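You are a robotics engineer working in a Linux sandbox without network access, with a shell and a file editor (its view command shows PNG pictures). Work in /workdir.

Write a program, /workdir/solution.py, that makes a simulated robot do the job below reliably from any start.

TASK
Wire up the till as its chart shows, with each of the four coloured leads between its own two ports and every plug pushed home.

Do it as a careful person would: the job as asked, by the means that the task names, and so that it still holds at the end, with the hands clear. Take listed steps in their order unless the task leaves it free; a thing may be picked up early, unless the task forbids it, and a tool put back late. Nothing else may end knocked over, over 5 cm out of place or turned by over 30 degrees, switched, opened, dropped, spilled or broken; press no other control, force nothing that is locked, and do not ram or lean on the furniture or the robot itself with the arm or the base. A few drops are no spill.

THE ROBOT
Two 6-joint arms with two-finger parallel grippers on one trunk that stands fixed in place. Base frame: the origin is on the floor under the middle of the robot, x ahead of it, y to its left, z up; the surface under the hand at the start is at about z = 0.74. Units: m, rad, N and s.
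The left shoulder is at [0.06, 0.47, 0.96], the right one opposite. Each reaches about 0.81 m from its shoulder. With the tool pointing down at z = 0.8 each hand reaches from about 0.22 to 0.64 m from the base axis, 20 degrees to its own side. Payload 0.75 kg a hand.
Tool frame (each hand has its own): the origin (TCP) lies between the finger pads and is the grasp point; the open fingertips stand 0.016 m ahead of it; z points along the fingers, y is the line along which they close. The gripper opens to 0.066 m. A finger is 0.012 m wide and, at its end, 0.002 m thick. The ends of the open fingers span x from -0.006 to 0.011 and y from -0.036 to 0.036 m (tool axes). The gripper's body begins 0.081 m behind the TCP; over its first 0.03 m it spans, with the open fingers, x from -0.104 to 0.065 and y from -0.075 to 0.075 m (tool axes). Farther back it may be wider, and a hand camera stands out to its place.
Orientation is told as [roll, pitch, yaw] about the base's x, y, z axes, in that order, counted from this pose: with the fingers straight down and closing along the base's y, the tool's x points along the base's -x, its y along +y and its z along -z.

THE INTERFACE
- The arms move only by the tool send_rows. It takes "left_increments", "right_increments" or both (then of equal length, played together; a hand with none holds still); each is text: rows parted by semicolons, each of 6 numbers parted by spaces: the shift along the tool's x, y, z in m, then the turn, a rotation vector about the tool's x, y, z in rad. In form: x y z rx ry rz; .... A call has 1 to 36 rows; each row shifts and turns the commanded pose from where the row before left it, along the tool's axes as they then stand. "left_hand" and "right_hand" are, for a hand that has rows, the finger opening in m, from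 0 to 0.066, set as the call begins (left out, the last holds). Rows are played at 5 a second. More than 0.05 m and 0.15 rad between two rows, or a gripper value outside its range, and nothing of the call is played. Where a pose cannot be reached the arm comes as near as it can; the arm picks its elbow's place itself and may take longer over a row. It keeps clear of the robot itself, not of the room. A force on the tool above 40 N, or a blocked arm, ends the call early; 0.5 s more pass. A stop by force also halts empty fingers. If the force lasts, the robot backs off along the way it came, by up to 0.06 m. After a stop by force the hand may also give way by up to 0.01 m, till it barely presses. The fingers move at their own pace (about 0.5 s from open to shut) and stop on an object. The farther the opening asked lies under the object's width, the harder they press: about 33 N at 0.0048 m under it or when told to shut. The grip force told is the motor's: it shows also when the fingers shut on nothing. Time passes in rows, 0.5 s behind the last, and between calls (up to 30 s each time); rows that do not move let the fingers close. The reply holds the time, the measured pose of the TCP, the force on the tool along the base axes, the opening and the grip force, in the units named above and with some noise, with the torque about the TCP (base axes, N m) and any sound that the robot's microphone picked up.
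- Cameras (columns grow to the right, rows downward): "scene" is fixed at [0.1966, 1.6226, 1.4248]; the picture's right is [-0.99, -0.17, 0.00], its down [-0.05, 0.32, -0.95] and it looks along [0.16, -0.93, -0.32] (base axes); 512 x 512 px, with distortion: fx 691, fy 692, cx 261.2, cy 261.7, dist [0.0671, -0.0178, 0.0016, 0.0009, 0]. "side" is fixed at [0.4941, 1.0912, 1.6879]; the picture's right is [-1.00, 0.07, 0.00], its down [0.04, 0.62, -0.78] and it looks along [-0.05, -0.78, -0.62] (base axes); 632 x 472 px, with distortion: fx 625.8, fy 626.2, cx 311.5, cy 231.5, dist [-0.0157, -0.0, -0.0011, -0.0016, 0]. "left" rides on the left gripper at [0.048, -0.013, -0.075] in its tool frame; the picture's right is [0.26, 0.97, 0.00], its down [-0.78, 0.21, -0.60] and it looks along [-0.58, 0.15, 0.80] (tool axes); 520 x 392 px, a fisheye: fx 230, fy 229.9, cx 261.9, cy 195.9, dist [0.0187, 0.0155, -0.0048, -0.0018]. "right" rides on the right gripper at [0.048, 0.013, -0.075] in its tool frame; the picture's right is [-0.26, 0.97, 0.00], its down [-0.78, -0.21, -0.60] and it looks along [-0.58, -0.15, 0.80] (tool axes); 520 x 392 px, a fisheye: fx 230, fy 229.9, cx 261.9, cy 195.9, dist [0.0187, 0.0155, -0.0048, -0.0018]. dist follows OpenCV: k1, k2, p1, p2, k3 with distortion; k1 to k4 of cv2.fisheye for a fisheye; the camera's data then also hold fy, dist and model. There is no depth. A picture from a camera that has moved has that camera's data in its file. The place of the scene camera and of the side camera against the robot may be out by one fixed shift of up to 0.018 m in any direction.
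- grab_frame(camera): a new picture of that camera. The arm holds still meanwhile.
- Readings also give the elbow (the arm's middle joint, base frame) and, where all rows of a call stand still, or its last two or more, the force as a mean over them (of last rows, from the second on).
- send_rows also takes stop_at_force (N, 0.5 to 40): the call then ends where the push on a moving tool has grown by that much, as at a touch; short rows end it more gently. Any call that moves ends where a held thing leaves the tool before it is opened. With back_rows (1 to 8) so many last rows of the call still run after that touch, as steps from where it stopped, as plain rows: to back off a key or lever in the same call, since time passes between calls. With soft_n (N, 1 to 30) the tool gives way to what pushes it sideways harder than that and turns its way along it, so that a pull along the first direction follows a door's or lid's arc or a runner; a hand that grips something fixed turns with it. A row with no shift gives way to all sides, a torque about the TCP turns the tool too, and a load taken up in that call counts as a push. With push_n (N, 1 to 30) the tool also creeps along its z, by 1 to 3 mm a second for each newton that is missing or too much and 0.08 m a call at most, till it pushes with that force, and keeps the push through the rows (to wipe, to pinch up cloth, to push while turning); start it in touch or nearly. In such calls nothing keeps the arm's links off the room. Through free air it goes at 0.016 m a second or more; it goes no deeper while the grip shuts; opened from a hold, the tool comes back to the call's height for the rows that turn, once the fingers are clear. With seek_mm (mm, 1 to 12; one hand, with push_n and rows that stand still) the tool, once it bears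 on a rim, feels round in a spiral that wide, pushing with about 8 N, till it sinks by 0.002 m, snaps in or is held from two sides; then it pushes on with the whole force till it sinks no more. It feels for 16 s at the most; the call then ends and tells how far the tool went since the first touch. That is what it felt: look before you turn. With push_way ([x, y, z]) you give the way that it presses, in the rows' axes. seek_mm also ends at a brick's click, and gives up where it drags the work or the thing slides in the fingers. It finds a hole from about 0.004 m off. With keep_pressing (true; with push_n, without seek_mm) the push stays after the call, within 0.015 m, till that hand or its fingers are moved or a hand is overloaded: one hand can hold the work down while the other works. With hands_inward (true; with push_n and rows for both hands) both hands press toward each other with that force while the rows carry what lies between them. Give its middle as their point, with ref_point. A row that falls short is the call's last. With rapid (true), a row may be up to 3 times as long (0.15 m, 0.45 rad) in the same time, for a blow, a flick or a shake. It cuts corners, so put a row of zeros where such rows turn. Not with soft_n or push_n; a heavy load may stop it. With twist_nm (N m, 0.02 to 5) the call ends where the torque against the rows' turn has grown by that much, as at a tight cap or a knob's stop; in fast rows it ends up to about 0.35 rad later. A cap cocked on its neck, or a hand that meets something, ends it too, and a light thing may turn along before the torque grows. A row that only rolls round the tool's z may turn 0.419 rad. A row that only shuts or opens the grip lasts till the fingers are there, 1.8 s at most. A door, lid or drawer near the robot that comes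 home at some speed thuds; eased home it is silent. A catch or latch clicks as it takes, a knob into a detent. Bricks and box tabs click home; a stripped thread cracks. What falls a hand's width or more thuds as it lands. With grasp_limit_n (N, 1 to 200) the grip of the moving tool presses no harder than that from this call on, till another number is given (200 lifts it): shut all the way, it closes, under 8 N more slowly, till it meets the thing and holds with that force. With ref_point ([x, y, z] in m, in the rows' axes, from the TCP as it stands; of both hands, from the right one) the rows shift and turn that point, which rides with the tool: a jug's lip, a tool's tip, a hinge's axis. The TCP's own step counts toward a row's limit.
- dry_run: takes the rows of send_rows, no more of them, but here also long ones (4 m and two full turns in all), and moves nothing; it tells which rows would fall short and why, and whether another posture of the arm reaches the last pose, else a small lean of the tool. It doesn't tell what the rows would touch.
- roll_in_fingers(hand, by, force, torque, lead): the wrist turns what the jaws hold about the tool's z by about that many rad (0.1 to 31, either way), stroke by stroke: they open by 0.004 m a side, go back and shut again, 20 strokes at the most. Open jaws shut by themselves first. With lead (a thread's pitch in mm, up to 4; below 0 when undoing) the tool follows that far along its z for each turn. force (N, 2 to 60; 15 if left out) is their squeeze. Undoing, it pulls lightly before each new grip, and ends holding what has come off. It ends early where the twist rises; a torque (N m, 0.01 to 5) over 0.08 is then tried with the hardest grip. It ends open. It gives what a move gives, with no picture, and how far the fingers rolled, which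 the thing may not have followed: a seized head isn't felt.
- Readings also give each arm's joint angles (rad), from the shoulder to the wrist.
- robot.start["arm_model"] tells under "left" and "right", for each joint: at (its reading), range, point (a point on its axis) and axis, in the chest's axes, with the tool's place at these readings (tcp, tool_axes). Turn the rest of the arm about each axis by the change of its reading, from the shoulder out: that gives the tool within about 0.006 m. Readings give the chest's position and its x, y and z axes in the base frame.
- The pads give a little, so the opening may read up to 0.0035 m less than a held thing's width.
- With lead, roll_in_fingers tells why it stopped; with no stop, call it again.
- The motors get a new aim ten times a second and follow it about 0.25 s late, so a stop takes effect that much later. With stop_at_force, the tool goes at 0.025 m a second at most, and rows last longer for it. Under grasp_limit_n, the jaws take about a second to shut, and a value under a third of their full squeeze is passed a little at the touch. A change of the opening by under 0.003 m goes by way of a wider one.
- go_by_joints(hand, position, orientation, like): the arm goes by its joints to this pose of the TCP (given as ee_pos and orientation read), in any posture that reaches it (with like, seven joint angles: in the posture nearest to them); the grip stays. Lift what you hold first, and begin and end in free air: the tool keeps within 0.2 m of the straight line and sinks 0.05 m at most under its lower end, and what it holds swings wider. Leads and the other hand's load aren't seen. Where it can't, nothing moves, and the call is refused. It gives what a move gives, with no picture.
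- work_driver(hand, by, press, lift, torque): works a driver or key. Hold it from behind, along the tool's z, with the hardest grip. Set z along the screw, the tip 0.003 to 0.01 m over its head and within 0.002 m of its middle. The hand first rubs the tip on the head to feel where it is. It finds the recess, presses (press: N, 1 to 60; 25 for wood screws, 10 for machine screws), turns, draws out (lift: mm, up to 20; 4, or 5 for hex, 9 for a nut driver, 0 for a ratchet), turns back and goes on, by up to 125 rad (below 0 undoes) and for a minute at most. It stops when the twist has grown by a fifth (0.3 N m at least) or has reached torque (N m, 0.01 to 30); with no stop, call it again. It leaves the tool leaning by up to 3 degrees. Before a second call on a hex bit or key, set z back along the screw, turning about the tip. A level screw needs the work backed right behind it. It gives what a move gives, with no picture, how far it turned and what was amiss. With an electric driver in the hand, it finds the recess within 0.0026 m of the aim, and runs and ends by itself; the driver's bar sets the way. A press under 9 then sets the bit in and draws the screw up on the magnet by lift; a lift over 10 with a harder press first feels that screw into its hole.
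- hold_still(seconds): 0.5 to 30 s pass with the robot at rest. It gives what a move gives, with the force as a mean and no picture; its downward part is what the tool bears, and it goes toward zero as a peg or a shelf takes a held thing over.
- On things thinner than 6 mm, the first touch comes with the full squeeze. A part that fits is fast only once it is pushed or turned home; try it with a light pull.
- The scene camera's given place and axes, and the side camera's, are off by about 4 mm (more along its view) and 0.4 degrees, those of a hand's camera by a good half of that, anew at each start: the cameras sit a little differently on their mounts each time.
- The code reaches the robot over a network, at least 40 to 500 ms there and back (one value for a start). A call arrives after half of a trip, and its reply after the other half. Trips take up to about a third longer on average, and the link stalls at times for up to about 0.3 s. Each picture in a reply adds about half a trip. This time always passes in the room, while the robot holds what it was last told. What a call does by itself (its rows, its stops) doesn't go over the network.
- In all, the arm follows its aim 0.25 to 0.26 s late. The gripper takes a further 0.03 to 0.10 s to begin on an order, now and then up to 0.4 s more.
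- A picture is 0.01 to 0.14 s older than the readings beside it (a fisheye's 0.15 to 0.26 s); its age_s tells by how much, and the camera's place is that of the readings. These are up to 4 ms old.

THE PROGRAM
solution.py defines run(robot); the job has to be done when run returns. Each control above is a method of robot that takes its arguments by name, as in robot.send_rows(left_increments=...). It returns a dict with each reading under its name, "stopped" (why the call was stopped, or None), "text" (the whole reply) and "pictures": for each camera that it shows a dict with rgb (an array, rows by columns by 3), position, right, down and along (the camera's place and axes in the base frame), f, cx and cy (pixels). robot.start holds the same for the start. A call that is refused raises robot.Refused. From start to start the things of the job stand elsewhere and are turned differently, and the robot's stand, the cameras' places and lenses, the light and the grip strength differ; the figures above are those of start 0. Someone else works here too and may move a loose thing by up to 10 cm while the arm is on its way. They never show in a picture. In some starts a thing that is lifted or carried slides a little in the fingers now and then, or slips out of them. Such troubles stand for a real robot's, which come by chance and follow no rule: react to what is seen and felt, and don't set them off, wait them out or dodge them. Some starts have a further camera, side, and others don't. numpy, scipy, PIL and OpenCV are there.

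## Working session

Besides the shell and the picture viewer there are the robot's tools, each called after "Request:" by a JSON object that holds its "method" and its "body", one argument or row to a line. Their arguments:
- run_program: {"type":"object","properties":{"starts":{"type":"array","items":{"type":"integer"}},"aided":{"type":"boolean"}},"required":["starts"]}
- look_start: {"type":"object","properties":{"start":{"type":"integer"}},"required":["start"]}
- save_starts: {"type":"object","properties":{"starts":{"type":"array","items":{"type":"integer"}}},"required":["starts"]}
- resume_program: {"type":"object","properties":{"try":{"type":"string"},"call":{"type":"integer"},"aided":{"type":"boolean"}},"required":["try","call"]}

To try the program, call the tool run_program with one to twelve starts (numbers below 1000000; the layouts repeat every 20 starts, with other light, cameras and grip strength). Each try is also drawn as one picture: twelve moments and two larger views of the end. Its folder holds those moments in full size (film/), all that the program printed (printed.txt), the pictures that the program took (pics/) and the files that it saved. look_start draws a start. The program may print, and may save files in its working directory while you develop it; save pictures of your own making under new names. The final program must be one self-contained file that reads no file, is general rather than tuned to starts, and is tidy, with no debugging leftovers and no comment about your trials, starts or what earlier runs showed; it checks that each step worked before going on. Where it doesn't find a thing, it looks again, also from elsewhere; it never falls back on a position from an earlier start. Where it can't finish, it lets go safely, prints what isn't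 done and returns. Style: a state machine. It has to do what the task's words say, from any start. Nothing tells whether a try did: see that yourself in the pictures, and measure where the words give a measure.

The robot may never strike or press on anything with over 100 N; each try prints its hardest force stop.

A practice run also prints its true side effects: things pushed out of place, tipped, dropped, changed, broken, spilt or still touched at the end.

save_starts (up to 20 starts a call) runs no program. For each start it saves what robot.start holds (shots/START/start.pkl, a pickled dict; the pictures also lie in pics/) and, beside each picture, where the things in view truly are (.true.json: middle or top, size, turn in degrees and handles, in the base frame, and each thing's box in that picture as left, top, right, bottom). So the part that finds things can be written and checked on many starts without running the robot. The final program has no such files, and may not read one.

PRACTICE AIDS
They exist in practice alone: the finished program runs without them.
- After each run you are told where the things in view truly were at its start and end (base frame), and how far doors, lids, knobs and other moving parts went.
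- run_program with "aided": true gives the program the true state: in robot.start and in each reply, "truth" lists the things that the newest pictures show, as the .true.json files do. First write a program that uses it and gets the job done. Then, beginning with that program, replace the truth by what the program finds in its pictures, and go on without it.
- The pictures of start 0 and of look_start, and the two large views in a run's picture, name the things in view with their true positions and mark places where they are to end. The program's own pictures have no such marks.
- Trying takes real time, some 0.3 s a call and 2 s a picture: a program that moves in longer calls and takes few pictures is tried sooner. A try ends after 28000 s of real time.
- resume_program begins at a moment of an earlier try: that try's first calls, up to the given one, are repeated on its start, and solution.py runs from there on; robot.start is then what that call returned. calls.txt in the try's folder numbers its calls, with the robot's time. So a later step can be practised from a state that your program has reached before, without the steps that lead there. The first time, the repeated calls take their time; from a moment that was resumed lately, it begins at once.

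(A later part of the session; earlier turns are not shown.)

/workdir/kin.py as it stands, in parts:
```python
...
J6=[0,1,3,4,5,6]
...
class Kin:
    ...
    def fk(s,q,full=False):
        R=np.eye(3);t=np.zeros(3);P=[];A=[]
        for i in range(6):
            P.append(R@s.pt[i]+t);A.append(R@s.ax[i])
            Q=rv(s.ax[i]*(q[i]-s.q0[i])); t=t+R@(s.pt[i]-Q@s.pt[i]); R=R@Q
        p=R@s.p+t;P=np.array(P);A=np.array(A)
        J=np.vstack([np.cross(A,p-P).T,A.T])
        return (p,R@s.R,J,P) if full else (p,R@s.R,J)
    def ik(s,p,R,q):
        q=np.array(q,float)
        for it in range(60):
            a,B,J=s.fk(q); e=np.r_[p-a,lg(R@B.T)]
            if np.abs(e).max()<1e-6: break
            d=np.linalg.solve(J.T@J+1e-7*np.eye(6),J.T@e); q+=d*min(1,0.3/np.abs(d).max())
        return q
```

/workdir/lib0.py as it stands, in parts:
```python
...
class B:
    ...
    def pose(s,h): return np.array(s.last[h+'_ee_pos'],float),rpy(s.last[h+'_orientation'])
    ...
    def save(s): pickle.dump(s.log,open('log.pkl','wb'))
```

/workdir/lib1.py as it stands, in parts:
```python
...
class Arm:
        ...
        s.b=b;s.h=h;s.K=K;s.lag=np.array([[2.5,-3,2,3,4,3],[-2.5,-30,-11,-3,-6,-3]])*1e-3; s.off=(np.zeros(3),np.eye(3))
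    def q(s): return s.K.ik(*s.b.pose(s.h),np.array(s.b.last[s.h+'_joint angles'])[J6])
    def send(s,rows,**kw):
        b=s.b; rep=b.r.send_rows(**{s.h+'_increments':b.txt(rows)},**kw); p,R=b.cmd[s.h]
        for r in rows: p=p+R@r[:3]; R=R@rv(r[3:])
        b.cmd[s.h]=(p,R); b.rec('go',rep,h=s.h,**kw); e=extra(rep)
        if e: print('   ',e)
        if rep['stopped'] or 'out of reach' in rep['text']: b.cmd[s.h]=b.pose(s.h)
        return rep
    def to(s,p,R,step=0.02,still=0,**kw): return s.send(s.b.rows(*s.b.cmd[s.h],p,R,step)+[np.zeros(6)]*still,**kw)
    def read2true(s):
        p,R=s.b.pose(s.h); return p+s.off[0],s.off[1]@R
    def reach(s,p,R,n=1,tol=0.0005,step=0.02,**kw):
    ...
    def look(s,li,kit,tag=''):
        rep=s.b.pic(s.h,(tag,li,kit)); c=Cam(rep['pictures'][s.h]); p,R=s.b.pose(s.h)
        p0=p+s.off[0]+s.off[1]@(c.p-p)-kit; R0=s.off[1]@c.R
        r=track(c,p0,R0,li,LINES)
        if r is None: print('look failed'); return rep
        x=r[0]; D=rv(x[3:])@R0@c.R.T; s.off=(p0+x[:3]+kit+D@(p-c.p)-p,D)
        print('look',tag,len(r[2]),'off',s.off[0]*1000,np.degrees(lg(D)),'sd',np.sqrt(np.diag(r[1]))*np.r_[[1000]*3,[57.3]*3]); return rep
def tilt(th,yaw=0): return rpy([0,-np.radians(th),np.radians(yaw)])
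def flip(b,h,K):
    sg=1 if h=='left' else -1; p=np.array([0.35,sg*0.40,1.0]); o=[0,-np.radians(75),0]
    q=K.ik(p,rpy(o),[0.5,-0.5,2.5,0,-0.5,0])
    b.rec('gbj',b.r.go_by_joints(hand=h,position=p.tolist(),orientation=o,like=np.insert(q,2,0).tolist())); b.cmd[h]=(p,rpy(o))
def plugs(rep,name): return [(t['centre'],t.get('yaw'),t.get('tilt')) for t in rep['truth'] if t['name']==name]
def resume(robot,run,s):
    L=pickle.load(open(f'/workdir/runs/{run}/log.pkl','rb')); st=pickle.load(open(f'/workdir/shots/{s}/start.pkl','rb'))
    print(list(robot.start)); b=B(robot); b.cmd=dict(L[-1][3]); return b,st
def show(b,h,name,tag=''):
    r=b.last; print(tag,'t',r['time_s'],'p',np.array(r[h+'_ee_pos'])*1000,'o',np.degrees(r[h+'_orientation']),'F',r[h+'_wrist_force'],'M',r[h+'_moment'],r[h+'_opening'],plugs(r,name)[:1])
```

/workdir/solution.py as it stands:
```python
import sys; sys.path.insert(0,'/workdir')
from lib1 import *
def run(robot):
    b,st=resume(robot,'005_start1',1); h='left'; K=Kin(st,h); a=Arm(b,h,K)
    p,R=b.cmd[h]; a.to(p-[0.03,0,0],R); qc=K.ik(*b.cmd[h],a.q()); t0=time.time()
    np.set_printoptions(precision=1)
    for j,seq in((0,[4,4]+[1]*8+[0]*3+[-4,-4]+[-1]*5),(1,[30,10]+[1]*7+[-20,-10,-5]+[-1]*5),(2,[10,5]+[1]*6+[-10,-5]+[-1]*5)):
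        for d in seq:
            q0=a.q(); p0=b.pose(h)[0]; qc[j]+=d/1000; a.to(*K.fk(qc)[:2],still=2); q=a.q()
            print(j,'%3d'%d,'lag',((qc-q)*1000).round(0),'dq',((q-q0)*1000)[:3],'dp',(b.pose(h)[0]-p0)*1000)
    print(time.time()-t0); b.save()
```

View /workdir/v/a.png

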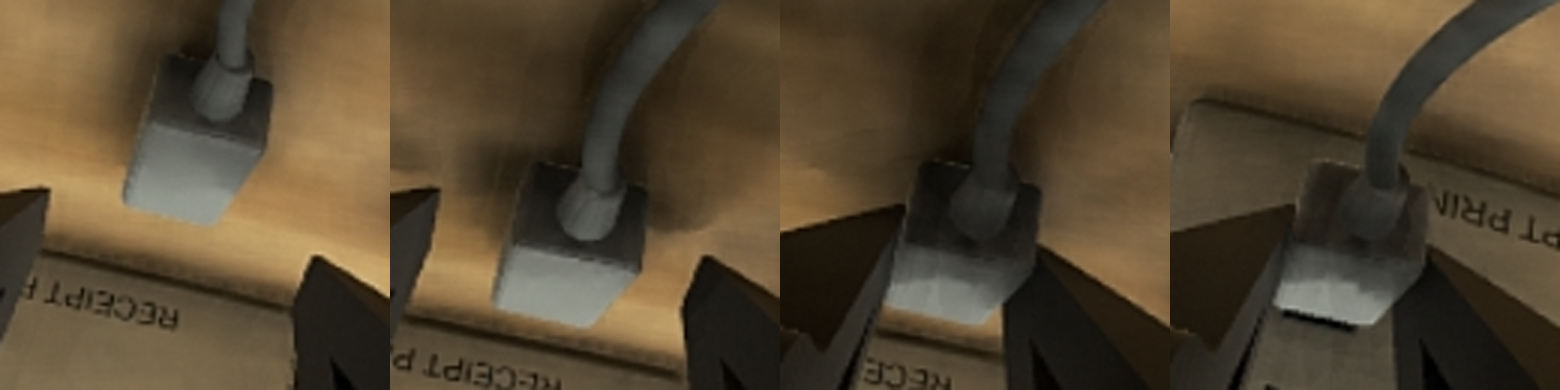

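```bash
cd /workdir && cat > e8.py <<'EOF'
import sys; sys.path.insert(0,'/workdir')
from lib1 import *
JOBS=[('yellow',-.43,7),('yellow',-.21,5),('blue',.065,4),('blue',-.155,6),('grey',.247,2),('grey',.123,3),('red',.427,0),('red',.303,1)]
TIP={'red':.010,'grey':.009,'blue':.009,'yellow':.013}
def run(robot):
    b=B(robot); 
    try: job(robot,b)
    finally: b.save()
def job(robot,b):
    T={t['name']:t for t in robot.start['truth']}
    bx,by,_=T['till kit board']['centre']; kit=np.array([bx+0.048,by,0.749]); A={}
    seen={}
    def watch(tag):
        cnt={}
        for t in b.last['truth']:
            if 'lead' in t['name']: continue
            k=(t['name'],cnt.setdefault(t['name'],0)); cnt[t['name']]+=1; c=np.array(t['centre'])
            if k in seen and np.linalg.norm(c-seen[k])>0.008 and k[0]!=cur: print('MOVED',tag,k,seen[k],c,t.get('yaw'))
            seen[k]=c
    cur=None; watch('')
    for h in('left','right'):
        K=Kin(robot.start,h); flip(b,h,K); A[h]=Arm(b,h,K); watch('flip')
    par=int(round(by*1000))%2; R=tilt(42)
    for col,y,li in JOBS[par::2]:
        n=col+' plug'; h='left' if by+(y+PORTY[li])/2>0 else 'right'; a=A[h]; sg=1 if h=='left' else -1; cur=None
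        def tp(ref):
            c=min(plugs(b.last,n),key=lambda t:np.linalg.norm(t[0]-ref)); return np.array(c[0]),c[1],c[2]
        def pic(tag):
            rep=b.pic(h,(tag,col,li,kit)); watch(tag); return rep
        near=int(np.argmin(np.abs(np.array(PORTY)-y)))
        a.to(kit+[-0.12,y,0.13],tilt(55),0.03,**{h+'_hand':0.066}); watch('way')
        a.reach(kit+[-0.10,y,0.07],R,1); a.look(near,kit,'far'); watch('far')
        c,yaw,_=tp(kit+[-0.075,y,0.007]); Rg=tilt(42,yaw+90); d=np.array([np.cos(np.radians(yaw+90)),np.sin(np.radians(yaw+90)),0])
        g=c+d*(0.005-TIP[col]/2-0.006); g[2]=0.749+0.0205
        a.reach(g+[0,0,0.022],Rg,2,**{h+'_hand':0.04}); pic('pre')
        a.reach(g,Rg,2); pic('down'); cur=n
        a.send([np.zeros(6)]*4,**{h+'_hand':0.0}); pic('shut'); print(n,'opening',b.last[h+'_opening'],tp(c))
        a.reach(g+[0,0,0.037],Rg,1); pic('lift'); c=tp(c)[0]
        port=kit+[0,PORTY[li],0.042]; half=(0.04+TIP[col])/2
        for gap in(0.015,0.006,0.002,0.002):
            p,_=a.read2true(); goal=port-[half+gap,0,0]; a.reach(p+goal-c,R,1); c,yw,tl=tp(goal); print('  gap',gap,(c-goal)*1000,yw,tl,b.last[h+'_opening'])
            if gap>0.002: pic('front')
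        pic('near'); done=False
        for att in range(3):
            for i in range(9):
                p,Q=b.cmd[h]; rep=a.to(p+[0.003,0,0],Q); c=tp(c)[0]; F=rep[h+'_wrist_force']; print('  push',(c-port+[half-TIP[col],0,0])*1000,F)
                done|='snap' in rep['text']
                if F[0]<-(22 if done else 16) or rep['stopped']: break
            pic('in' if done else 'miss')
            if done: break
            for k in range(2):
                p,_=a.read2true(); goal=port-[half+0.002,0,0]; a.reach(p+goal-c,R,1); c=tp(goal)[0]
        a.reach(*a.read2true(),1); p,Q=b.pose(h); a.to(*b.pose(h)); a.send([np.zeros(6)]*3,**{h+'_hand':0.04}); pic('open')
        a.reach(a.read2true()[0]-0.04*Q[:,2],R,1,**{h+'_hand':0.066}); pic('back'); print(n,'end',(tp(c)[0]-port+[half-TIP[col],0,0])*1000,done)
        a.to(kit+[-0.12,PORTY[li],0.13],tilt(55),0.03)
        a.to(np.array([0.35,sg*0.42,1.0]),tilt(75),0.04); watch('park')
EOF
cp e8.py solution.py
```

```text
(no output)
```

Request:
{"method": "run_program", "body": {
  "starts": [2,3,4,5],
  "aided": true
}}

```text
start 2: the program ran to its end; ended at 203 s after 245 calls; force stops 2, the hardest at 40 N; side effects: none; picture: runs/009_start2/film.png
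truly, at the start (base frame, m): red lead middle [0.268, 0.28, 0.752]; red plug middle [0.357, 0.342, 0.756], turned -90.0 degrees; red plug middle [0.357, 0.218, 0.756], turned -90.0 degrees; grey lead middle [0.268, 0.1, 0.752]; grey plug middle [0.356, 0.162, 0.756], turned -90.0 degrees; grey plug middle [0.356, 0.038, 0.756], turned -90.0 degrees; blue lead middle [0.258, -0.13, 0.752]; blue plug middle [0.356, -0.02, 0.756], turned -90.0 degrees; blue plug middle [0.356, -0.24, 0.756], turned -90.0 degrees; yellow lead middle [0.258, -0.405, 0.752]; yellow plug middle [0.358, -0.295, 0.756], turned -90.0 degrees; yellow plug middle [0.358, -0.515, 0.756], turned -90.0 degrees; receipt printer middle [0.487, 0.14, 0.819], turned -90.0 degrees; backup battery middle [0.487, 0.29, 0.819], turned -90.0 degrees; till kit board middle [0.384, -0.085, 0.759], turned -90.0 degrees; till computer middle [0.487, -0.1, 0.798], turned -90.0 degrees
truly, at the end (base frame, m): red lead middle [0.268, 0.28, 0.752]; red plug middle [0.357, 0.342, 0.756], turned -90.0 degrees; red plug middle [0.356, 0.215, 0.756], turned -92.0 degrees; grey lead middle [0.308, 0.039, 0.757]; grey plug middle [0.363, 0.153, 0.756], turned -49.0 degrees; grey plug middle [0.409, -0.017, 0.785], turned -85.0 degrees; blue lead middle [0.297, -0.193, 0.753]; blue plug middle [0.356, -0.025, 0.756], turned -56.0 degrees; blue plug middle [0.408, -0.318, 0.756], turned -94.0 degrees; yellow lead middle [0.258, -0.405, 0.752]; yellow plug middle [0.359, -0.297, 0.756], turned -91.0 degrees; yellow plug middle [0.358, -0.515, 0.756], turned -90.0 degrees; barcode scanner middle [0.487, -0.455, 0.831], turned -90.0 degrees; customer display middle [0.488, -0.32, 0.842], turned -90.0 degrees; backup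 battery middle [0.487, 0.29, 0.819], turned -90.0 degrees; receipt printer middle [0.464, 0.134, 0.819], turned -89.0 degrees
[-23.2, 22.8, -14.1]] [-0.19  0.88  0.1 ] F [-6.1, 6.5, 0.7]
reach [[-47.3, 38.8, -8.9]] [-2.36  0.09 -1.59] F [-1.8, 1.4, -2.4]
    ['left hand out of reach, approached as far as the arm can: row 1 (row 1: the arm is stretched; short by 0.003 m and 0.0 rad)']
  push [-61.  39. -35.] [3.9, -5.1, -2.2]
  push [-61.  39. -35.] [-1.6, 1.1, -2.5]
    ['left hand out of reach, approached as far as the arm can: row 1 (row 1: the arm is stretched; short by 0.004 m and 0.0 rad)']
  push [-61.  39. -35.] [-2.0, 1.8, -2.9]
  push [-61.  39. -35.] [-3.4, 4.0, -0.9]
    ['left hand out of reach, approached as far as the arm can: row 1 (row 1: the arm is stretched; short by 0.005 m and 0.0 rad)']
  push [-61.  39. -35.] [-3.8, 3.4, 1.8]
  push [-61.  39. -35.] [-4.0, 2.2, 1.2]
    ['left hand out of reach, approached as far as the arm can: row 1 (row 1: the arm is stretched; short by 0.005 m and 0.0 rad)']
  push [-61.  39. -35.] [-3.1, 2.3, 0.6]
  push [-61.  39. -35.] [-3.0, 2.4, 1.2]
    ['left hand out of reach, approached as far as the arm can: row 1 (row 1: the arm is stretched; short by 0.005 m and 0.0 rad)']
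  push [-61.  39. -35.] [-2.2, 1.7, 1.3]
reach [[-58.5, 47.6, -38.3]] [-1.48  1.8  -1.35] F [2.4, -3.5, -2.0]
reach [[-49.8, 43.9, -29.0]] [-0.74  1.35 -0.96] F [8.6, -7.6, 1.0]
  push [-61.  39. -35.] [1.2, -1.6, 0.8]
    ['left hand out of reach, approached as far as the arm can: row 1 (row 1: the arm is stretched; short by 0.005 m and 0.0 rad)']
  push [-61.  39. -35.] [2.7, -2.7, 0.4]
  push [-61.  39. -35.] [-4.1, 3.7, 0.5]
    ['left hand out of reach, approached as far as the arm can: row 1 (row 1: the arm is stretched; short by 0.004 m and 0.0 rad)']
  push [-61.  39. -35.] [-3.1, 1.9, -0.1]
  push [-61.  39. -35.] [-2.2, 0.9, 0.7]
    ['left hand out of reach, approached as far as the arm can: row 1 (row 1: the arm is stretched; short by 0.004 m and 0.0 rad)']
  push [-61.  39. -35.] [-0.4, -0.5, 0.8]
  push [-61.  39. -35.] [0.0, -1.4, -1.3]
    ['left hand out of reach, approached as far as the arm can: row 1 (row 1: the arm is stretched; short by 0.004 m and 0.0 rad)']
  push [-61.  39. -35.] [0.7, -1.8, 1.1]
  push [-61.  39. -35.] [-1.5, 1.9, -1.3]
reach [[-52.4, 42.8, -37.2]] [-0.85  1.57 -1.14] F [2.2, -2.6, -2.4]
reach [[-53.4, 39.3, -7.5]] [-2.64  0.06 -1.28] F [-2.2, 2.5, 0.0]
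reach [[0.3, -0.1, 2.7]] [-0.24 -0.31  0.02] F [-1.9, 2.2, -0.5]
reach [[0.4, 3.3, -30.8]] [2.4  1.5  0.39] F [1.8, -2.1, -2.0]
red plug end [-61.  39. -35.] False

start 3: the program ran to its end; ended at 221 s after 227 calls; force stops 0; side effects: none; picture: runs/009_start3/film.png
truly, at the start (base frame, m): red lead middle [0.267, 0.33, 0.752]; red plug middle [0.357, 0.392, 0.756], turned -90.0 degrees; red plug middle [0.357, 0.268, 0.756], turned -90.0 degrees; grey lead middle [0.268, 0.15, 0.752]; grey plug middle [0.356, 0.212, 0.756], turned -90.0 degrees; grey plug middle [0.356, 0.088, 0.756], turned -90.0 degrees; blue lead middle [0.258, -0.08, 0.752]; blue plug middle [0.356, 0.03, 0.756], turned -90.0 degrees; blue plug middle [0.357, -0.19, 0.756], turned -90.0 degrees; yellow lead middle [0.258, -0.355, 0.752]; yellow plug middle [0.359, -0.245, 0.756], turned -90.0 degrees; yellow plug middle [0.359, -0.465, 0.756], turned -90.0 degrees; till computer middle [0.487, -0.05, 0.798], turned -90.0 degrees; customer display middle [0.487, -0.27, 0.842], turned -90.0 degrees; till kit board middle [0.384, -0.035, 0.759], turned -90.0 degrees; receipt printer middle [0.487, 0.19, 0.819], turned -90.0 degrees
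truly, at the end (base frame, m): red lead middle [0.298, 0.287, 0.752]; red plug middle [0.359, 0.389, 0.756], turned -66.0 degrees; red plug middle [0.405, 0.229, 0.756], turned -86.0 degrees; grey lead middle [0.3, 0.097, 0.757]; grey plug middle [0.36, 0.208, 0.756], turned -57.0 degrees; grey plug middle [0.403, 0.036, 0.759], turned -87.0 degrees; blue lead middle [0.298, -0.141, 0.752]; blue plug middle [0.358, 0.025, 0.756], turned -57.0 degrees; blue plug middle [0.406, -0.271, 0.756], turned -97.0 degrees; yellow lead middle [0.299, -0.276, 0.753]; yellow plug middle [0.405, -0.135, 0.756], turned -76.0 degrees; yellow plug middle [0.358, -0.457, 0.756], turned -136.0 degrees; barcode scanner middle [0.488, -0.405, 0.831], turned -90.0 degrees; backup battery middle [0.488, 0.34, 0.819], turned -90.0 degrees; customer display middle [0.486, -0.27, 0.842], turned -89.0 degrees; receipt printer middle [0.488, 0.19, 0.819], turned -90.0 degrees
2, 0.9, 2.0]
  push [-12.5   4.   -6. ] [-3.9, 7.4, 2.3]
  push [-9.5  5.  -6. ] [-5.0, 7.9, 2.3]
  push [-8.5  5.  -7. ] [-5.6, 9.1, 2.8]
  push [-7.5  5.  -7. ] [-8.4, 10.2, 3.5]
  push [-7.5  4.  -8. ] [-11.5, 9.7, 5.3]
  push [-7.5  3.  -8. ] [-15.2, 13.1, 5.8]
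  push [-7.5  2.  -9. ] [-20.0, 15.6, 7.5]
reach [[-1.6, -0.1, -1.0]] [-0.13  0.29 -0.  ] F [4.9, -10.0, -4.1]
reach [[-1.5, -0.9, -1.1]] [-0.3   0.17 -0.04] F [5.6, -9.5, -4.9]
reach [[-0.2, 0.1, 0.1]] [0.09 0.   0.08] F [5.1, -9.2, -5.0]
reach [[-1.2, 0.3, 0.1]] [-0.    0.29  0.17] F [5.9, -9.3, -4.3]
grey plug end [-13.5   1.  -32. ] False
reach [[1.5, -2.3, 3.0]] [-0.38 -0.28 -0.35] F [-4.1, 4.7, 2.3]
look failed
reach [[-0.4, -0.7, 0.0], [2.3, -2.9, 5.4]] [-0.72 -0.52  0.03] F [2.4, -5.4, -4.8]
reach [[0.1, 0.0, 0.7], [0.0, -1.2, -0.5]] [-0.3  0.  -0.1] F [-0.9, 2.0, 4.0]
red plug opening 0.013 (array([0.36, 0.28, 0.76]), -90.0, 91)
reach [[0.2, 0.2, 0.8]] [ 0.   -0.11  0.  ] F [2.7, -4.9, -6.2]
reach [[-2.1, 1.9, -1.9]] [ 0.09  0.17 -0.21] F [-4.2, 4.4, 2.9]
  gap 0.015 [-3.  2. -3.] -90.0 90 0.013
reach [[-0.1, 0.7, -1.3]] [0.   0.29 0.  ] F [-4.1, 4.0, 3.0]
  gap 0.006 [ 0.  1. -2.] -89.0 92 0.0129
reach [[-0.5, -0.9, -0.7]] [ 0.04  0.12 -0.02] F [-4.5, 5.3, 2.0]
  gap 0.002 [ 0. -1.  0.] -89.0 92 0.0129
reach [[-0.5, 0.7, -1.4]] [ 0.17  0.12 -0.19] F [2.8, -5.4, -4.1]
  gap 0.002 [-1.  1. -1.] -89.0 92 0.0129
  push [-11.   4.  -1.] [1.0, -2.7, -5.2]
  push [-10.   6.  -2.] [-1.2, 0.7, -3.4]
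  push [-9.  6. -2.] [-10.5, 3.7, 1.4]
  push [-9.  6. -2.] [-14.8, 6.0, 0.5]
  push [-8.  6. -2.] [-22.4, 9.2, 4.7]
reach [[1.6, -1.9, 1.9]] [-0.08 -0.4  -0.08] F [-2.0, 3.2, 0.5]
reach [[0.1, 0.1, 0.1]] [-0.17 -0.17  0.25] F [2.2, -5.0, -4.7]
  push [-11.   2.   0.] [1.4, -2.7, -3.8]
  push [-9.  4.  0.] [-2.1, 1.3, -2.6]
  push [-9.  4.  0.] [-8.1, 3.5, -0.4]
  push [-8.  4.  0.] [-15.9, 6.0, 3.7]
  push [-8.  4.  0.] [-22.4, 8.3, 4.9]
reach [[0.4, 0.1, -1.5]] [0.17 0.   0.04] F [2.4, -0.9, 2.4]
reach [[-0.3, 0.7, -1.9]] [0. 0. 0.] F [4.0, -6.6, -4.3]
  push [-10.   3.  -1.] [0.0, -1.8, -4.5]
  push [-9.  4. -1.] [-2.3, 2.1, -4.2]
  push [-8.  4. -1.] [-10.0, 4.5, 0.4]
  push [-8.  4. -1.] [-17.9, 6.4, 4.6]
reach [[1.4, -0.4, 1.2]] [-0.25 -0.28  0.06] F [3.6, -3.7, -0.2]
reach [[-0.4, 0.4, -0.3]] [0.51 0.23 0.06] F [3.5, -3.1, -4.3]
reach [[0.1, -0.3, 0.7]] [-0.13 -0.11  0.06] F [4.6, -4.6, -5.4]
reach [[0.1, -0.0, 1.6]] [-0.04 -0.4   0.08] F [3.7, -3.9, -4.4]
red plug end [-12.   3. -35.] False

start 4: the program ran to its end; ended at 207 s after 207 calls; force stops 0; side effects: none; picture: runs/009_start4/film.png
truly, at the start (base frame, m): red lead middle [0.367, 0.213, 0.752]; red plug middle [0.456, 0.275, 0.756], turned -90.0 degrees; red plug middle [0.456, 0.151, 0.756], turned -90.0 degrees; grey lead middle [0.368, 0.033, 0.752]; grey plug middle [0.456, 0.095, 0.756], turned -90.0 degrees; grey plug middle [0.457, -0.029, 0.756], turned -90.0 degrees; blue lead middle [0.359, -0.197, 0.752]; blue plug middle [0.457, -0.087, 0.756], turned -90.0 degrees; blue plug middle [0.458, -0.307, 0.756], turned -90.0 degrees; yellow lead middle [0.36, -0.473, 0.752]; yellow plug middle [0.46, -0.362, 0.756], turned -90.0 degrees; yellow plug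 middle [0.461, -0.582, 0.756], turned -90.0 degrees; till computer middle [0.588, -0.167, 0.798], turned -90.0 degrees; till kit board middle [0.485, -0.152, 0.759], turned -90.0 degrees; receipt printer middle [0.587, 0.073, 0.819], turned -90.0 degrees; customer display middle [0.589, -0.387, 0.842], turned -90.0 degrees
truly, at the end (base frame, m): red lead middle [0.393, 0.206, 0.752]; red plug middle [0.501, 0.224, 0.756], turned -110.0 degrees; red plug middle [0.456, 0.15, 0.756], turned -86.0 degrees; grey lead middle [0.394, 0.023, 0.752]; grey plug middle [0.503, 0.037, 0.756], turned -113.0 degrees; grey plug middle [0.456, -0.03, 0.756], turned -85.0 degrees; blue lead middle [0.381, -0.219, 0.752]; blue plug middle [0.503, -0.171, 0.756], turned -117.0 degrees; blue plug middle [0.457, -0.307, 0.756], turned -85.0 degrees; yellow lead middle [0.38, -0.461, 0.752]; yellow plug middle [0.46, -0.362, 0.756], turned -90.0 degrees; yellow plug middle [0.503, -0.522, 0.756], turned -67.0 degrees; customer display middle [0.589, -0.387, 0.842], turned -90.0 degrees; barcode scanner middle [0.59, -0.522, 0.831], turned -90.0 degrees; backup battery middle [0.587, 0.223, 0.819], turned -89.0 degrees; till kit board middle [0.485, -0.152, 0.759], turned -90.0 degrees
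] F [-1.3, 2.8, -4.3]
  push [-10.5  -3.    5. ] [-2.3, 3.4, -2.9]
  push [-9.5 -4.   7. ] [-7.9, 7.4, -3.2]
  push [-9.5 -4.   7. ] [-11.3, 12.1, -4.5]
  push [-9.5 -5.   9. ] [-18.9, 17.1, -3.4]
reach [[-0.8, -1.7, 1.3]] [-0.17 -0.27 -0.31] F [1.9, -4.0, 1.8]
reach [[0.2, 0.3, 0.1]] [-0.04  0.04  0.06] F [0.5, -2.3, 1.6]
reach [[-0.1, 0.3, -0.4]] [0.07 0.13 0.07] F [0.6, -1.0, 1.3]
reach [[0.3, 0.0, 0.9]] [-0.28  0.12  0.28] F [6.9, -9.7, -3.4]
grey plug end [-14.5  -0.  -35. ] False
reach [[0.9, -0.4, 2.3]] [-0.24 -0.63 -0.02] F [-5.7, 4.2, 2.9]
look far 7 off [  4.53 -15.65   0.53] [ 3.31 -1.05 -7.3 ] sd [1.75 3.39 2.71 0.19 0.88 1.05]
reach [[0.9, -0.6, -0.1], [2.7, -1.0, 5.5]] [-0.44 -0.63 -0.11] F [5.7, -3.5, -5.0]
reach [[0.8, -1.3, 0.6], [1.4, -0.3, 0.9]] [-0.08 -0.15 -0.19] F [4.7, -4.2, -6.0]
red plug opening 0.0128 (array([0.46, 0.27, 0.76]), -89.0, 90)
reach [[1.2, -0.3, -0.5]] [-0.04 -0.15  0.02] F [5.3, -3.2, -5.7]
reach [[-0.4, 0.0, -1.0]] [-0.    0.38  0.01] F [-5.5, 5.3, 2.6]
  gap 0.015 [-0.  0.  0.] -89.0 90 0.0128
reach [[-0.2, -0.6, -0.4]] [ 0.23 -0.21 -0.16] F [-5.6, 3.1, 3.3]
  gap 0.006 [ 0. -1.  0.] -90.0 91 0.0128
reach [[-0.1, -0.1, -0.4]] [ 0.09 -0.12 -0.04] F [-5.9, 3.4, 2.1]
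  gap 0.002 [ 0.  0. -1.] -90.0 91 0.0128
reach [[-0.2, 0.2, -1.2]] [-0.01  0.44  0.13] F [-2.1, 1.0, -4.7]
  gap 0.002 [ 0.  0. -1.] -89.0 90 0.0127
  push [-10.   0.   0.] [-5.3, 2.4, -3.6]
  push [-10.   0.   0.] [-11.2, 4.1, -5.6]
  push [-8. -1.  1.] [-15.4, 5.8, -4.3]
  push [-6. -1.  1.] [-18.6, 8.2, -2.4]
reach [[2.1, -0.5, 1.0]] [ 0.07 -0.01  0.01] F [6.4, -4.9, -4.4]
reach [[-1.0, -0.1, -0.1]] [ 0.19  0.07 -0.16] F [5.9, -4.6, -6.3]
  push [-13.   0.   0.] [0.7, -1.2, -2.7]
  push [-12.   2.   0.] [-3.0, 0.4, -2.0]
  push [-10.   0.   1.] [-6.6, 3.2, -2.2]
  push [-9.  0.  1.] [-12.7, 5.7, -3.4]
  push [-8.  0.  1.] [-13.0, 6.3, -3.4]
  push [-5.  0.  1.] [-19.2, 8.9, 1.0]
reach [[0.2, 0.0, 0.7]] [-0.03  0.03 -0.06] F [7.0, -4.2, -5.3]
reach [[-1.1, 1.0, -0.2]] [0.12 0.17 0.03] F [2.5, -1.8, 0.3]
  push [-14.   1.  -2.] [-3.1, 3.4, 1.4]
  push [-13.   3.  -4.] [-4.8, 4.2, 2.5]
  push [-10.   2.  -3.] [-9.0, 5.0, 4.4]
  push [-10.   2.  -3.] [-21.3, 8.4, 10.2]
reach [[-0.6, -0.4, -1.3]] [0.13 0.41 0.01] F [5.9, -5.4, -5.3]
reach [[-0.4, 0.7, 0.2]] [ 0.13 -0.12 -0.06] F [5.2, -5.6, -4.8]
reach [[-0.2, 0.2, 0.0]] [-0.02  0.11  0.  ] F [6.6, -4.3, -4.1]
reach [[0.0, 0.7, 0.8]] [0.12 0.17 0.03] F [6.4, -4.8, -3.7]
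red plug end [-17.   1. -35.] False

start 5: the program ran to its end; ended at 220 s after 221 calls; force stops 0; side effects: none; picture: runs/009_start5/film.png
truly, at the start (base frame, m): red lead middle [0.318, 0.33, 0.752]; red plug middle [0.407, 0.392, 0.756], turned -90.0 degrees; red plug middle [0.407, 0.268, 0.756], turned -90.0 degrees; grey lead middle [0.318, 0.15, 0.752]; grey plug middle [0.406, 0.212, 0.756], turned -90.0 degrees; grey plug middle [0.406, 0.088, 0.756], turned -90.0 degrees; blue lead middle [0.308, -0.08, 0.752]; blue plug middle [0.406, 0.03, 0.756], turned -90.0 degrees; blue plug middle [0.406, -0.19, 0.756], turned -90.0 degrees; yellow lead middle [0.308, -0.355, 0.752]; yellow plug middle [0.408, -0.245, 0.756], turned -90.0 degrees; yellow plug middle [0.408, -0.465, 0.756], turned -90.0 degrees; till kit board middle [0.434, -0.035, 0.759], turned -90.0 degrees; till computer middle [0.537, -0.05, 0.798], turned -90.0 degrees; receipt printer middle [0.537, 0.19, 0.819], turned -90.0 degrees; customer display middle [0.537, -0.27, 0.842], turned -90.0 degrees
truly, at the end (base frame, m): red lead middle [0.351, 0.287, 0.766]; red plug middle [0.41, 0.389, 0.756], turned -65.0 degrees; red plug middle [0.458, 0.228, 0.792], turned -89.0 degrees; grey lead middle [0.35, 0.097, 0.757]; grey plug middle [0.41, 0.207, 0.756], turned -57.0 degrees; grey plug middle [0.453, 0.038, 0.759], turned -86.0 degrees; blue lead middle [0.348, -0.14, 0.752]; blue plug middle [0.409, 0.024, 0.756], turned -60.0 degrees; blue plug middle [0.457, -0.274, 0.756], turned -100.0 degrees; yellow lead middle [0.35, -0.277, 0.753]; yellow plug middle [0.454, -0.135, 0.756], turned -74.0 degrees; yellow plug middle [0.41, -0.457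, 0.756], turned -135.0 degrees; barcode scanner middle [0.538, -0.405, 0.831], turned -90.0 degrees; backup battery middle [0.538, 0.34, 0.819], turned -90.0 degrees; customer display middle [0.538, -0.27, 0.842], turned -90.0 degrees; receipt printer middle [0.532, 0.195, 0.819], turned -87.0 degrees
, -1.4]
reach [[4.0, -0.3, 5.6]] [-0.21 -0.97 -0.02] F [2.5, -1.7, 7.4]
reach [[-1.3, 2.0, -4.0]] [0.13 0.29 0.23] F [0.6, -0.9, 1.2]
reach [[-1.0, 0.0, -2.1]] [ 0.3   0.23 -0.13] F [1.1, 2.0, 2.8]
reach [[1.3, -1.5, 2.1]] [-0.13 -0.11  0.17] F [4.8, -7.4, -4.4]
grey plug end [-13.5   3.  -32. ] False
reach [[0.3, -0.8, 1.8]] [-0.08 -0.17  0.15] F [-4.2, 4.7, 2.0]
look failed
reach [[-1.3, 0.0, 0.4], [-0.3, 0.9, -1.3]] [-0.09  0.17  0.1 ] F [-3.7, 3.8, 2.5]
reach [[0.5, -2.5, 1.5], [-0.5, 0.3, -0.1]] [ 0.    0.12 -0.11] F [1.6, -3.3, 6.1]
red plug opening 0.0135 (array([0.41, 0.27, 0.76]), -92.0, 90)
reach [[0.5, -1.9, 6.9]] [-0.68 -0.69 -0.33] F [4.2, -3.8, -5.3]
reach [[-1.2, 0.2, -4.7]] [ 0.39  0.52 -0.17] F [-3.3, 4.2, 2.5]
  gap 0.015 [-1.  0. -4.] -92.0 90 0.0135
reach [[0.0, 0.3, -0.3]] [ 0.17  0.17 -0.08] F [-4.6, 3.5, 2.6]
  gap 0.006 [ 0.  0. -1.] -92.0 90 0.0135
reach [[0.4, -0.7, -0.4]] [ 0.09  0.17 -0.15] F [-4.1, 2.4, 3.6]
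  gap 0.002 [ 1. -1.  0.] -92.0 90 0.0135
reach [[1.0, -0.7, -0.0]] [-0.21 -0.28  0.09] F [4.7, -2.8, -3.5]
  gap 0.002 [1. 0. 0.] -92.0 90 0.0135
  push [-11.   0.   0.] [0.2, -0.9, -3.5]
  push [-9.  1.  1.] [-3.3, 1.0, -3.3]
  push [-9.  1.  1.] [-6.5, 3.6, -3.2]
  push [-7.  1.  1.] [-9.2, 4.8, -2.2]
  push [-5.  1.  2.] [-12.6, 5.5, -1.3]
  push [-3.  1.  2.] [-18.4, 8.2, 3.0]
reach [[5.7, 0.7, 2.0]] [-0.08 -0.57  0.09] F [13.4, -5.3, -5.9]
reach [[2.2, 0.8, 1.2]] [-0.   -0.57 -0.11] F [13.0, -7.6, -6.8]
  push [-10.   1.   1.] [7.3, -2.4, -4.6]
  push [-10.   1.   2.] [-2.0, 0.5, 0.1]
  push [-10.   1.   2.] [-8.4, 3.3, 1.2]
  push [-10.   1.   2.] [-14.0, 5.3, 3.5]
  push [-6.  4.  2.] [-12.0, 7.2, -1.8]
  push [-3.  4.  2.] [-9.8, 6.9, -1.2]
  push [-2.  2.  2.] [-16.5, 8.5, 0.9]
reach [[3.1, 1.0, 1.7]] [-0.13 -0.4   0.4 ] F [13.4, -5.5, -5.7]
reach [[0.4, 2.0, 1.1]] [0.21 0.   0.31] F [11.7, -3.1, -5.3]
  push [-12.   2.   2.] [5.6, -1.2, -4.3]
  push [-12.   2.   2.] [-3.8, 3.1, -1.0]
  push [-12.   2.   2.] [-10.2, 4.8, 3.3]
  push [-11.   2.   2.] [-14.5, 5.5, 3.8]
  push [-8.  3.  2.] [-11.9, 7.7, -0.7]
  push [-5.  3.  2.] [-11.8, 7.7, -0.5]
  push [-2.  3.  2.] [-14.8, 8.1, 1.3]
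  push [-1.  3.  2.] [-17.3, 9.1, 2.8]
reach [[4.6, 2.4, 1.6]] [ 0.13 -0.23  0.17] F [12.1, -4.7, -3.2]
reach [[3.1, 3.0, 0.9]] [ 0.   -0.28  0.4 ] F [12.9, -5.5, -4.9]
reach [[-0.4, -0.1, 0.0]] [-0.09  0.11  0.04] F [13.2, -4.9, -5.3]
reach [[-4.1, -0.0, -4.2]] [ 0.22  0.8  -0.21] F [4.7, -4.4, -5.3]
red plug end [-9.  2.  1.] False
```

```bash
cd /workdir; for s in 2 3 4 5; do echo == $s; grep -E "MOVED|opening|end |heard|look failed|stopped" runs/009_start$s/printed.txt | cut -c1-150 | head -24; done; grep -v "^reach" runs/009_start4/printed.txt | head -60 | cut -c1-120
```

```text
== 2
    ['stopped in row 1 (right hand): the force on the tool passed its limit at 40 N (the readings are from after the stop); the commanded pose is now 
yellow plug opening 0.0345 (array([ 0.36, -0.3 ,  0.76]), -90.0, 90)
    ['right hand out of reach, approached as far as the arm can: row 1 (row 1: joint 2 at its end (1 is at the shoulder); short by 0.004 m and 0.0 rad
yellow plug end [ -59.5 -112.   -35. ] False
look failed
blue plug opening 0.0201 (array([ 0.36, -0.24,  0.76]), -90.0, 90)
blue plug end [ -8.5   2.  -35. ] False
look failed
grey plug opening 0.017 (array([0.36, 0.04, 0.76]), -94.0, 91)
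grey plug end [-7.5 -2.  -6. ] False
    ['stopped in row 1 (left hand): the force on the tool passed its limit at 40 N (the readings are from after the stop); the commanded pose is now t
red plug opening 0.0232 (array([0.36, 0.21, 0.76]), -92.0, 90)
MOVED near ('receipt printer', 0) [0.49 0.14 0.82] [0.46 0.13 0.82] -89.0
red plug end [-61.  39. -35.] False
== 3
yellow plug opening 0.0149 (array([ 0.36, -0.25,  0.76]), -88.0, 90)
yellow plug end [-14.5   1.  -35. ] False
look failed
blue plug opening 0.0203 (array([ 0.36, -0.2 ,  0.76]), -88.0, 90)
blue plug end [-10.5  -1.  -35. ] False
look failed
grey plug opening 0.017 (array([0.36, 0.1 , 0.76]), -90.0, 90)
grey plug end [-13.5   1.  -32. ] False
look failed
red plug opening 0.013 (array([0.36, 0.28, 0.76]), -90.0, 91)
red plug end [-12.   3. -35.] False
== 4
look failed
yellow plug opening 0.0149 (array([ 0.46, -0.57,  0.76]), -85.0, 90)
yellow plug end [-16.5   0.  -35. ] False
blue plug opening 0.0197 (array([ 0.46, -0.09,  0.76]), -90.0, 90)
blue plug end [-14.5  -4.  -35. ] False
grey plug opening 0.017 (array([0.46, 0.09, 0.76]), -89.0, 89)
grey plug end [-14.5  -0.  -35. ] False
red plug opening 0.0128 (array([0.46, 0.27, 0.76]), -89.0, 90)
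red plug end [-17.   1. -35.] False
== 5
yellow plug opening 0.015 (array([ 0.41, -0.24,  0.76]), -90.0, 90)
yellow plug end [-13.5   2.  -35. ] False
look failed
blue plug opening 0.0203 (array([ 0.41, -0.19,  0.76]), -88.0, 90)
blue plug end [ -9.5  -4.  -35. ] False
look failed
grey plug opening 0.017 (array([0.41, 0.09, 0.76]), -90.0, 90)
grey plug end [-13.5   3.  -32. ] False
look failed
red plug opening 0.0135 (array([0.41, 0.27, 0.76]), -92.0, 90)
red plug end [-9.  2.  1.] False
look failed
yellow plug opening 0.0149 (array([ 0.46, -0.57,  0.76]), -85.0, 90)
  gap 0.015 [-2.5  1.  -4. ] -85.0 89 0.0149
  gap 0.006 [-0.5  0.   0. ] -85.0 89 0.0149
  gap 0.002 [-0.5  0.   0. ] -85.0 89 0.0149
  gap 0.002 [0.5 1.  0. ] -85.0 90 0.0149
  push [-11.5   1.   -1. ] [-8.8, 0.7, 3.2]
  push [-10.5   0.   -2. ] [-14.5, 1.3, 4.8]
  push [-10.5   0.   -2. ] [-20.9, 1.5, 9.1]
  push [-14.5   0.    1. ] [-1.1, -0.9, -4.5]
  push [-12.5  -1.    3. ] [-1.3, 0.1, -3.0]
  push [-11.5  -2.    4. ] [-8.4, 0.5, -1.9]
  push [-10.5  -2.    4. ] [-13.1, 1.1, 1.7]
  push [-10.5  -2.    4. ] [-25.2, 2.3, 5.0]
  push [-12.5  -2.    2. ] [-2.1, -0.6, -4.0]
  push [-10.5  -2.    3. ] [-6.7, 0.7, -2.7]
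  push [-10.5  -3.    3. ] [-12.1, 1.7, -1.1]
  push [-10.5  -3.    3. ] [-18.4, 2.6, 2.0]
yellow plug end [-16.5   0.  -35. ] False
look far 11 off [ 5.68 14.5   6.44] [ 0.31 -1.11  3.26] sd [0.87 1.94 2.14 0.1  0.66 0.61]
blue plug opening 0.0197 (array([ 0.46, -0.09,  0.76]), -90.0, 90)
  gap 0.015 [-1.5 -0.   0. ] -90.0 90 0.0197
  gap 0.006 [-1.5 -0.  -3. ] -90.0 90 0.0197
  gap 0.002 [-1.5 -1.  -1. ] -90.0 90 0.0197
  gap 0.002 [-0.5 -0.  -1. ] -90.0 90 0.0197
  push [-8.5  1.   0. ] [-6.5, -5.2, 3.2]
  push [-7.5  1.   0. ] [-9.4, -6.3, 5.1]
  push [-5.5  1.   0. ] [-15.6, -9.3, 7.6]
  push [-3.5  1.   0. ] [-19.7, -10.8, 10.1]
  push [-11.5  -3.   -2. ] [-0.8, 0.0, -3.9]
  push [-8.5 -3.   0. ] [-2.6, -1.3, -2.0]
  push [-8.5 -2.   1. ] [-11.1, -5.7, -0.9]
  push [-7.5 -1.   2. ] [-12.3, -6.1, -3.0]
  push [-7.5 -0.   2. ] [-16.1, -8.4, -2.4]
  push [-13.5   1.   -1. ] [0.7, 2.1, -4.2]
  push [-11.5  -0.    0. ] [-1.0, 0.4, -3.2]
  push [-9.5  1.   2. ] [-4.0, -1.0, -4.9]
  push [-8.5  1.   2. ] [-9.3, -5.6, -4.3]
  push [-7.5  1.   2. ] [-13.1, -8.2, -4.1]
  push [-5.5 -0.   2. ] [-15.4, -8.3, -1.9]
  push [-3.5  1.   2. ] [-21.0, -12.7, 0.4]
blue plug end [-14.5  -4.  -35. ] False
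look far 12 off [  3.88 -14.8    2.25] [ 3.52 -3.17 -6.67] sd [0.39 1.86 1.29 0.11 0.4  0.54]
grey plug opening 0.017 (array([0.46, 0.09, 0.76]), -89.0, 89)
  gap 0.015 [-1.5  2.   0. ] -89.0 90 0.017
  gap 0.006 [ 0.5  1.  -3. ] -89.0 91 0.017
  gap 0.002 [ 0.5 -1.   1. ] -89.0 91 0.017
  gap 0.002 [-1.5  2.  -4. ] -88.0 90 0.017
  push [-10.5   3.   -4. ] [0.0, -1.6, -2.9]
  push [-9.5  3.  -3. ] [-5.7, 6.2, -2.5]
  push [-8.5  1.   0. ] [-8.0, 6.7, -3.1]
  push [-7.5 -0.   0. ] [-11.3, 12.0, -4.7]
  push [-6.5 -1.   0. ] [-14.6, 12.4, -3.4]
  push [-5.5 -1.   0. ] [-18.2, 14.7, -2.1]
  push [-11.5   1.   -1. ] [2.2, -3.3, -4.3]
  push [-9.5  1.   2. ] [-3.9, 4.1, -2.6]
  push [-9.5 -0.   2. ] [-8.1, 9.6, -2.7]
  push [-9.5 -2.   5. ] [-14.6, 11.1, -1.6]
  push [-9.5 -4.   7. ] [-18.6, 15.4, -0.3]
  push [-10.5  -3.    5. ] [-2.3, 3.4, -2.9]
```

View /workdir/runs/009_start4/film.png

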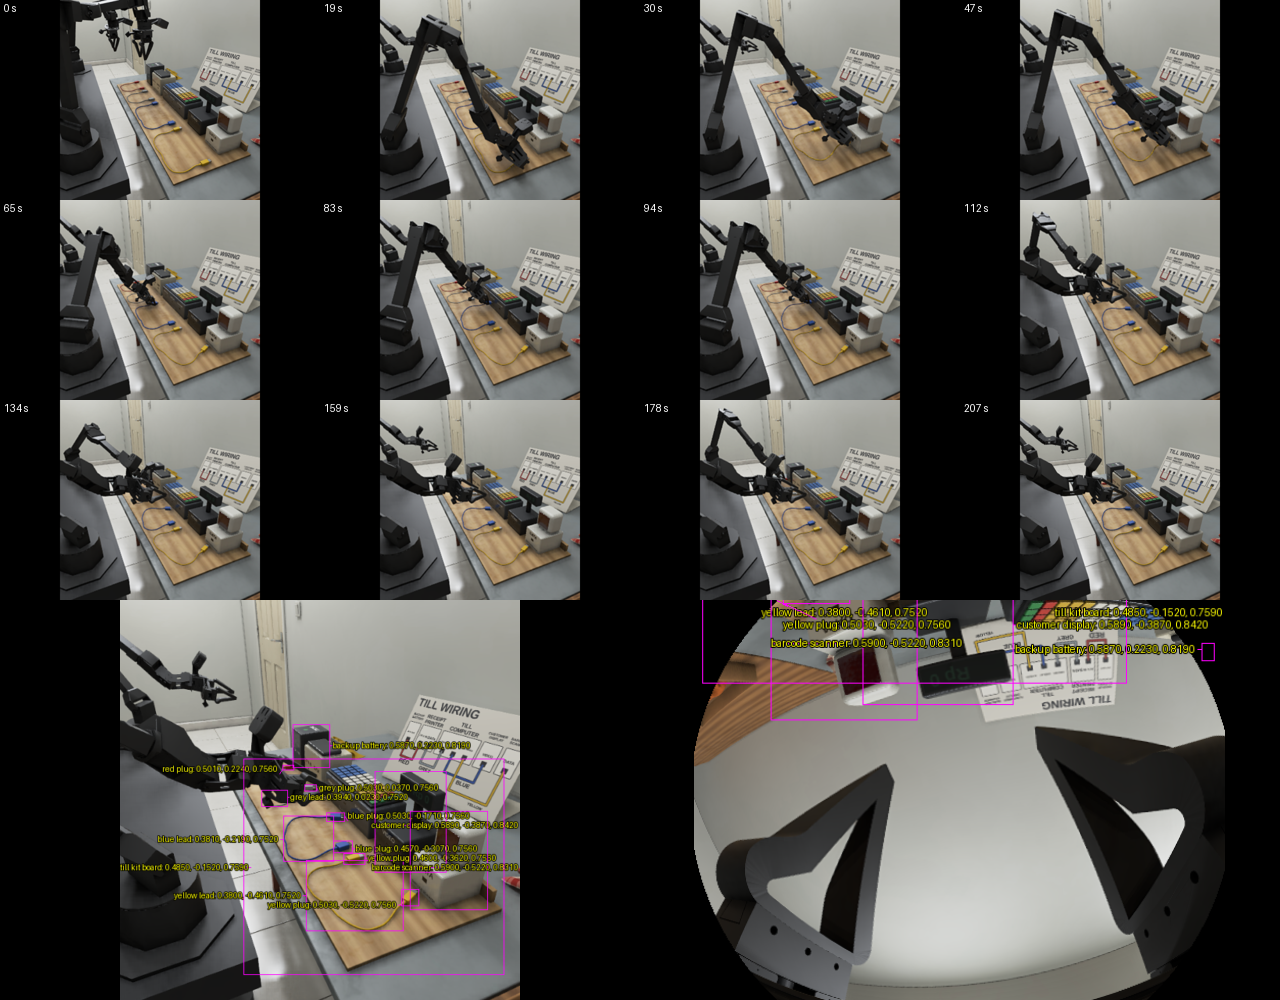

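```bash
cd /workdir && cat > an3.py <<'EOF'
import pickle,numpy as np
from lib1 import *
np.set_printoptions(precision=1)
D={}
for s in (2,3,4,5):
    L=pickle.load(open(f'runs/009_start{s}/log.pkl','rb')); st=pickle.load(open(f'shots/{s}/start.pkl','rb'))
    for h in('left','right'):
        K=Kin(st,h); R=[]; qp=None; qcp=None
        for k,kw,rep,cmd in L:
            if k!='go' or kw['h']!=h: continue
            q=K.ik(np.array(rep[h+'_ee_pos']),rpy(rep[h+'_orientation']),np.array(rep[h+'_joint angles'])[J6]); qc=K.ik(*cmd[h],q)
            p,Rr,J,P=K.fk(q,True); tau=-J.T@np.array(rep[h+'_wrist_force']+rep[h+'_moment'])
            if qp is not None and not rep['stopped'] and 'out of reach' not in rep['text']: R.append(np.r_[q,qc-q,tau,q-qp,qc-qcp,p,rep[h+'_wrist_force'],J[2],rep[h+'_opening']])
            qp=q;qcp=qc
        D[s,h]=np.array(R)
pickle.dump(D,open('lag.pkl','wb'))
from PIL import Image
W=260;H=200; img=np.full((H*4,W*6,3),255,np.uint8)
for r,(s,h) in enumerate([(3,'left'),(4,'left'),(4,'right'),(5,'right')]):
    R=D[s,h]
    for j in range(6):
        x=R[:,12+j]; y=R[:,6+j]*1000; xs=[8,8,8,1,2,.5][j]; ys=[50,70,50,30,30,30][j]
        cv2.line(img,(j*W,r*H+H//2),(j*W+W-10,r*H+H//2),(200,200,200)); cv2.line(img,(j*W+W//2,r*H),(j*W+W//2,r*H+H-10),(200,200,200))
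        for a,b_,d in zip(x,y,R[:,18+j]):
            if abs(a)<xs and abs(b_)<ys: cv2.circle(img,(int(j*W+W/2+a/xs*W/2),int(r*H+H/2-b_/ys*H/2)),2,(0,0,255) if d>.003 else (255,0,0) if d<-.003 else (0,160,0),-1)
        cv2.putText(img,f'{s}{h[0]} q{j+1} {xs}Nm {ys}mrad',(j*W+2,r*H+12),0,.4,(0,0,0))
cv2.imwrite('v/a.png',img)
for (s,h),R in D.items():
    o=[]
    for j in range(6):
        A=np.c_[R[:,12+j],np.ones(len(R)),R[:,36+j]]; ok=np.abs(R[:,6+j])<.08; c=np.linalg.lstsq(A[ok],R[ok,6+j],rcond=None)[0]; o.append('%4.0f %5.1f %5.1f sd%.1f'%(1/c[0],c[1]*1000,c[2]*1000,np.std(A[ok]@c-R[ok,6+j])*1000))
    print(s,h[0],' | '.join(o))
EOF
python an3.py
```

```text
2 l  224  -2.6   0.0 sd7.2 |  112 -41.8 -53.8 sd23.5 |  509  12.1  56.3 sd16.9 |   94  15.7 283.0 sd9.7 |  290  -3.9 -108.5 sd12.8 |   19  -9.3 894205.1 sd12.4
2 r -980   9.2   0.0 sd11.7 |  163  -5.6 -48.1 sd18.5 |  318  32.2 133.3 sd22.9 |  113  43.5 327.7 sd14.4 |  172 -24.1 -47.8 sd22.4 |    8 -23.9 -1108603.5 sd19.8
3 l  167  -2.3   0.0 sd6.5 |  139  -8.7  13.4 sd13.2 |  263  -3.6   0.8 sd3.8 |  175  -4.4 -13.3 sd8.5 |  672  -0.4  -2.6 sd4.8 |   19 -45.4 -3075490.3 sd7.6
3 r  178  -4.1   0.0 sd6.0 |  240  -2.1  24.9 sd12.6 |  269  -3.0   0.6 sd3.3 |  354 -16.2 -137.6 sd8.9 |  298  -2.7 -33.4 sd4.1 |  -51 -24.7 -480201.0 sd8.3
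4 l  753  -1.1   0.0 sd5.0 |  293 -12.6  10.0 sd14.6 |  295  -9.9  -8.7 sd4.4 |  130   8.2 139.9 sd9.4 |  947  -3.4 -15.4 sd4.1 |   32  -2.3 131713.5 sd8.3
4 r  354  -0.3   0.0 sd6.5 |  174  -4.8  20.5 sd13.0 |  282   0.1  18.7 sd3.5 |  126   6.0  84.7 sd10.3 | 1038   1.2  33.9 sd4.5 |  -21  20.0 542699.1 sd9.1
5 l  186   0.1   0.0 sd6.7 |  241  -6.9  19.2 sd14.1 |  285  -2.3  -3.8 sd4.4 |  124  -7.5  -7.5 sd9.0 |  762  -1.2  26.0 sd4.4 |  -27  -2.4 -540729.0 sd8.9
5 r  189  -2.1   0.0 sd6.1 |  103 -34.2 -49.6 sd11.4 |  243  -6.3  -7.9 sd4.3 |  178   5.3 122.2 sd9.1 |  359  -1.9  -9.5 sd5.2 | -108   1.9 287189.3 sd9.0
```

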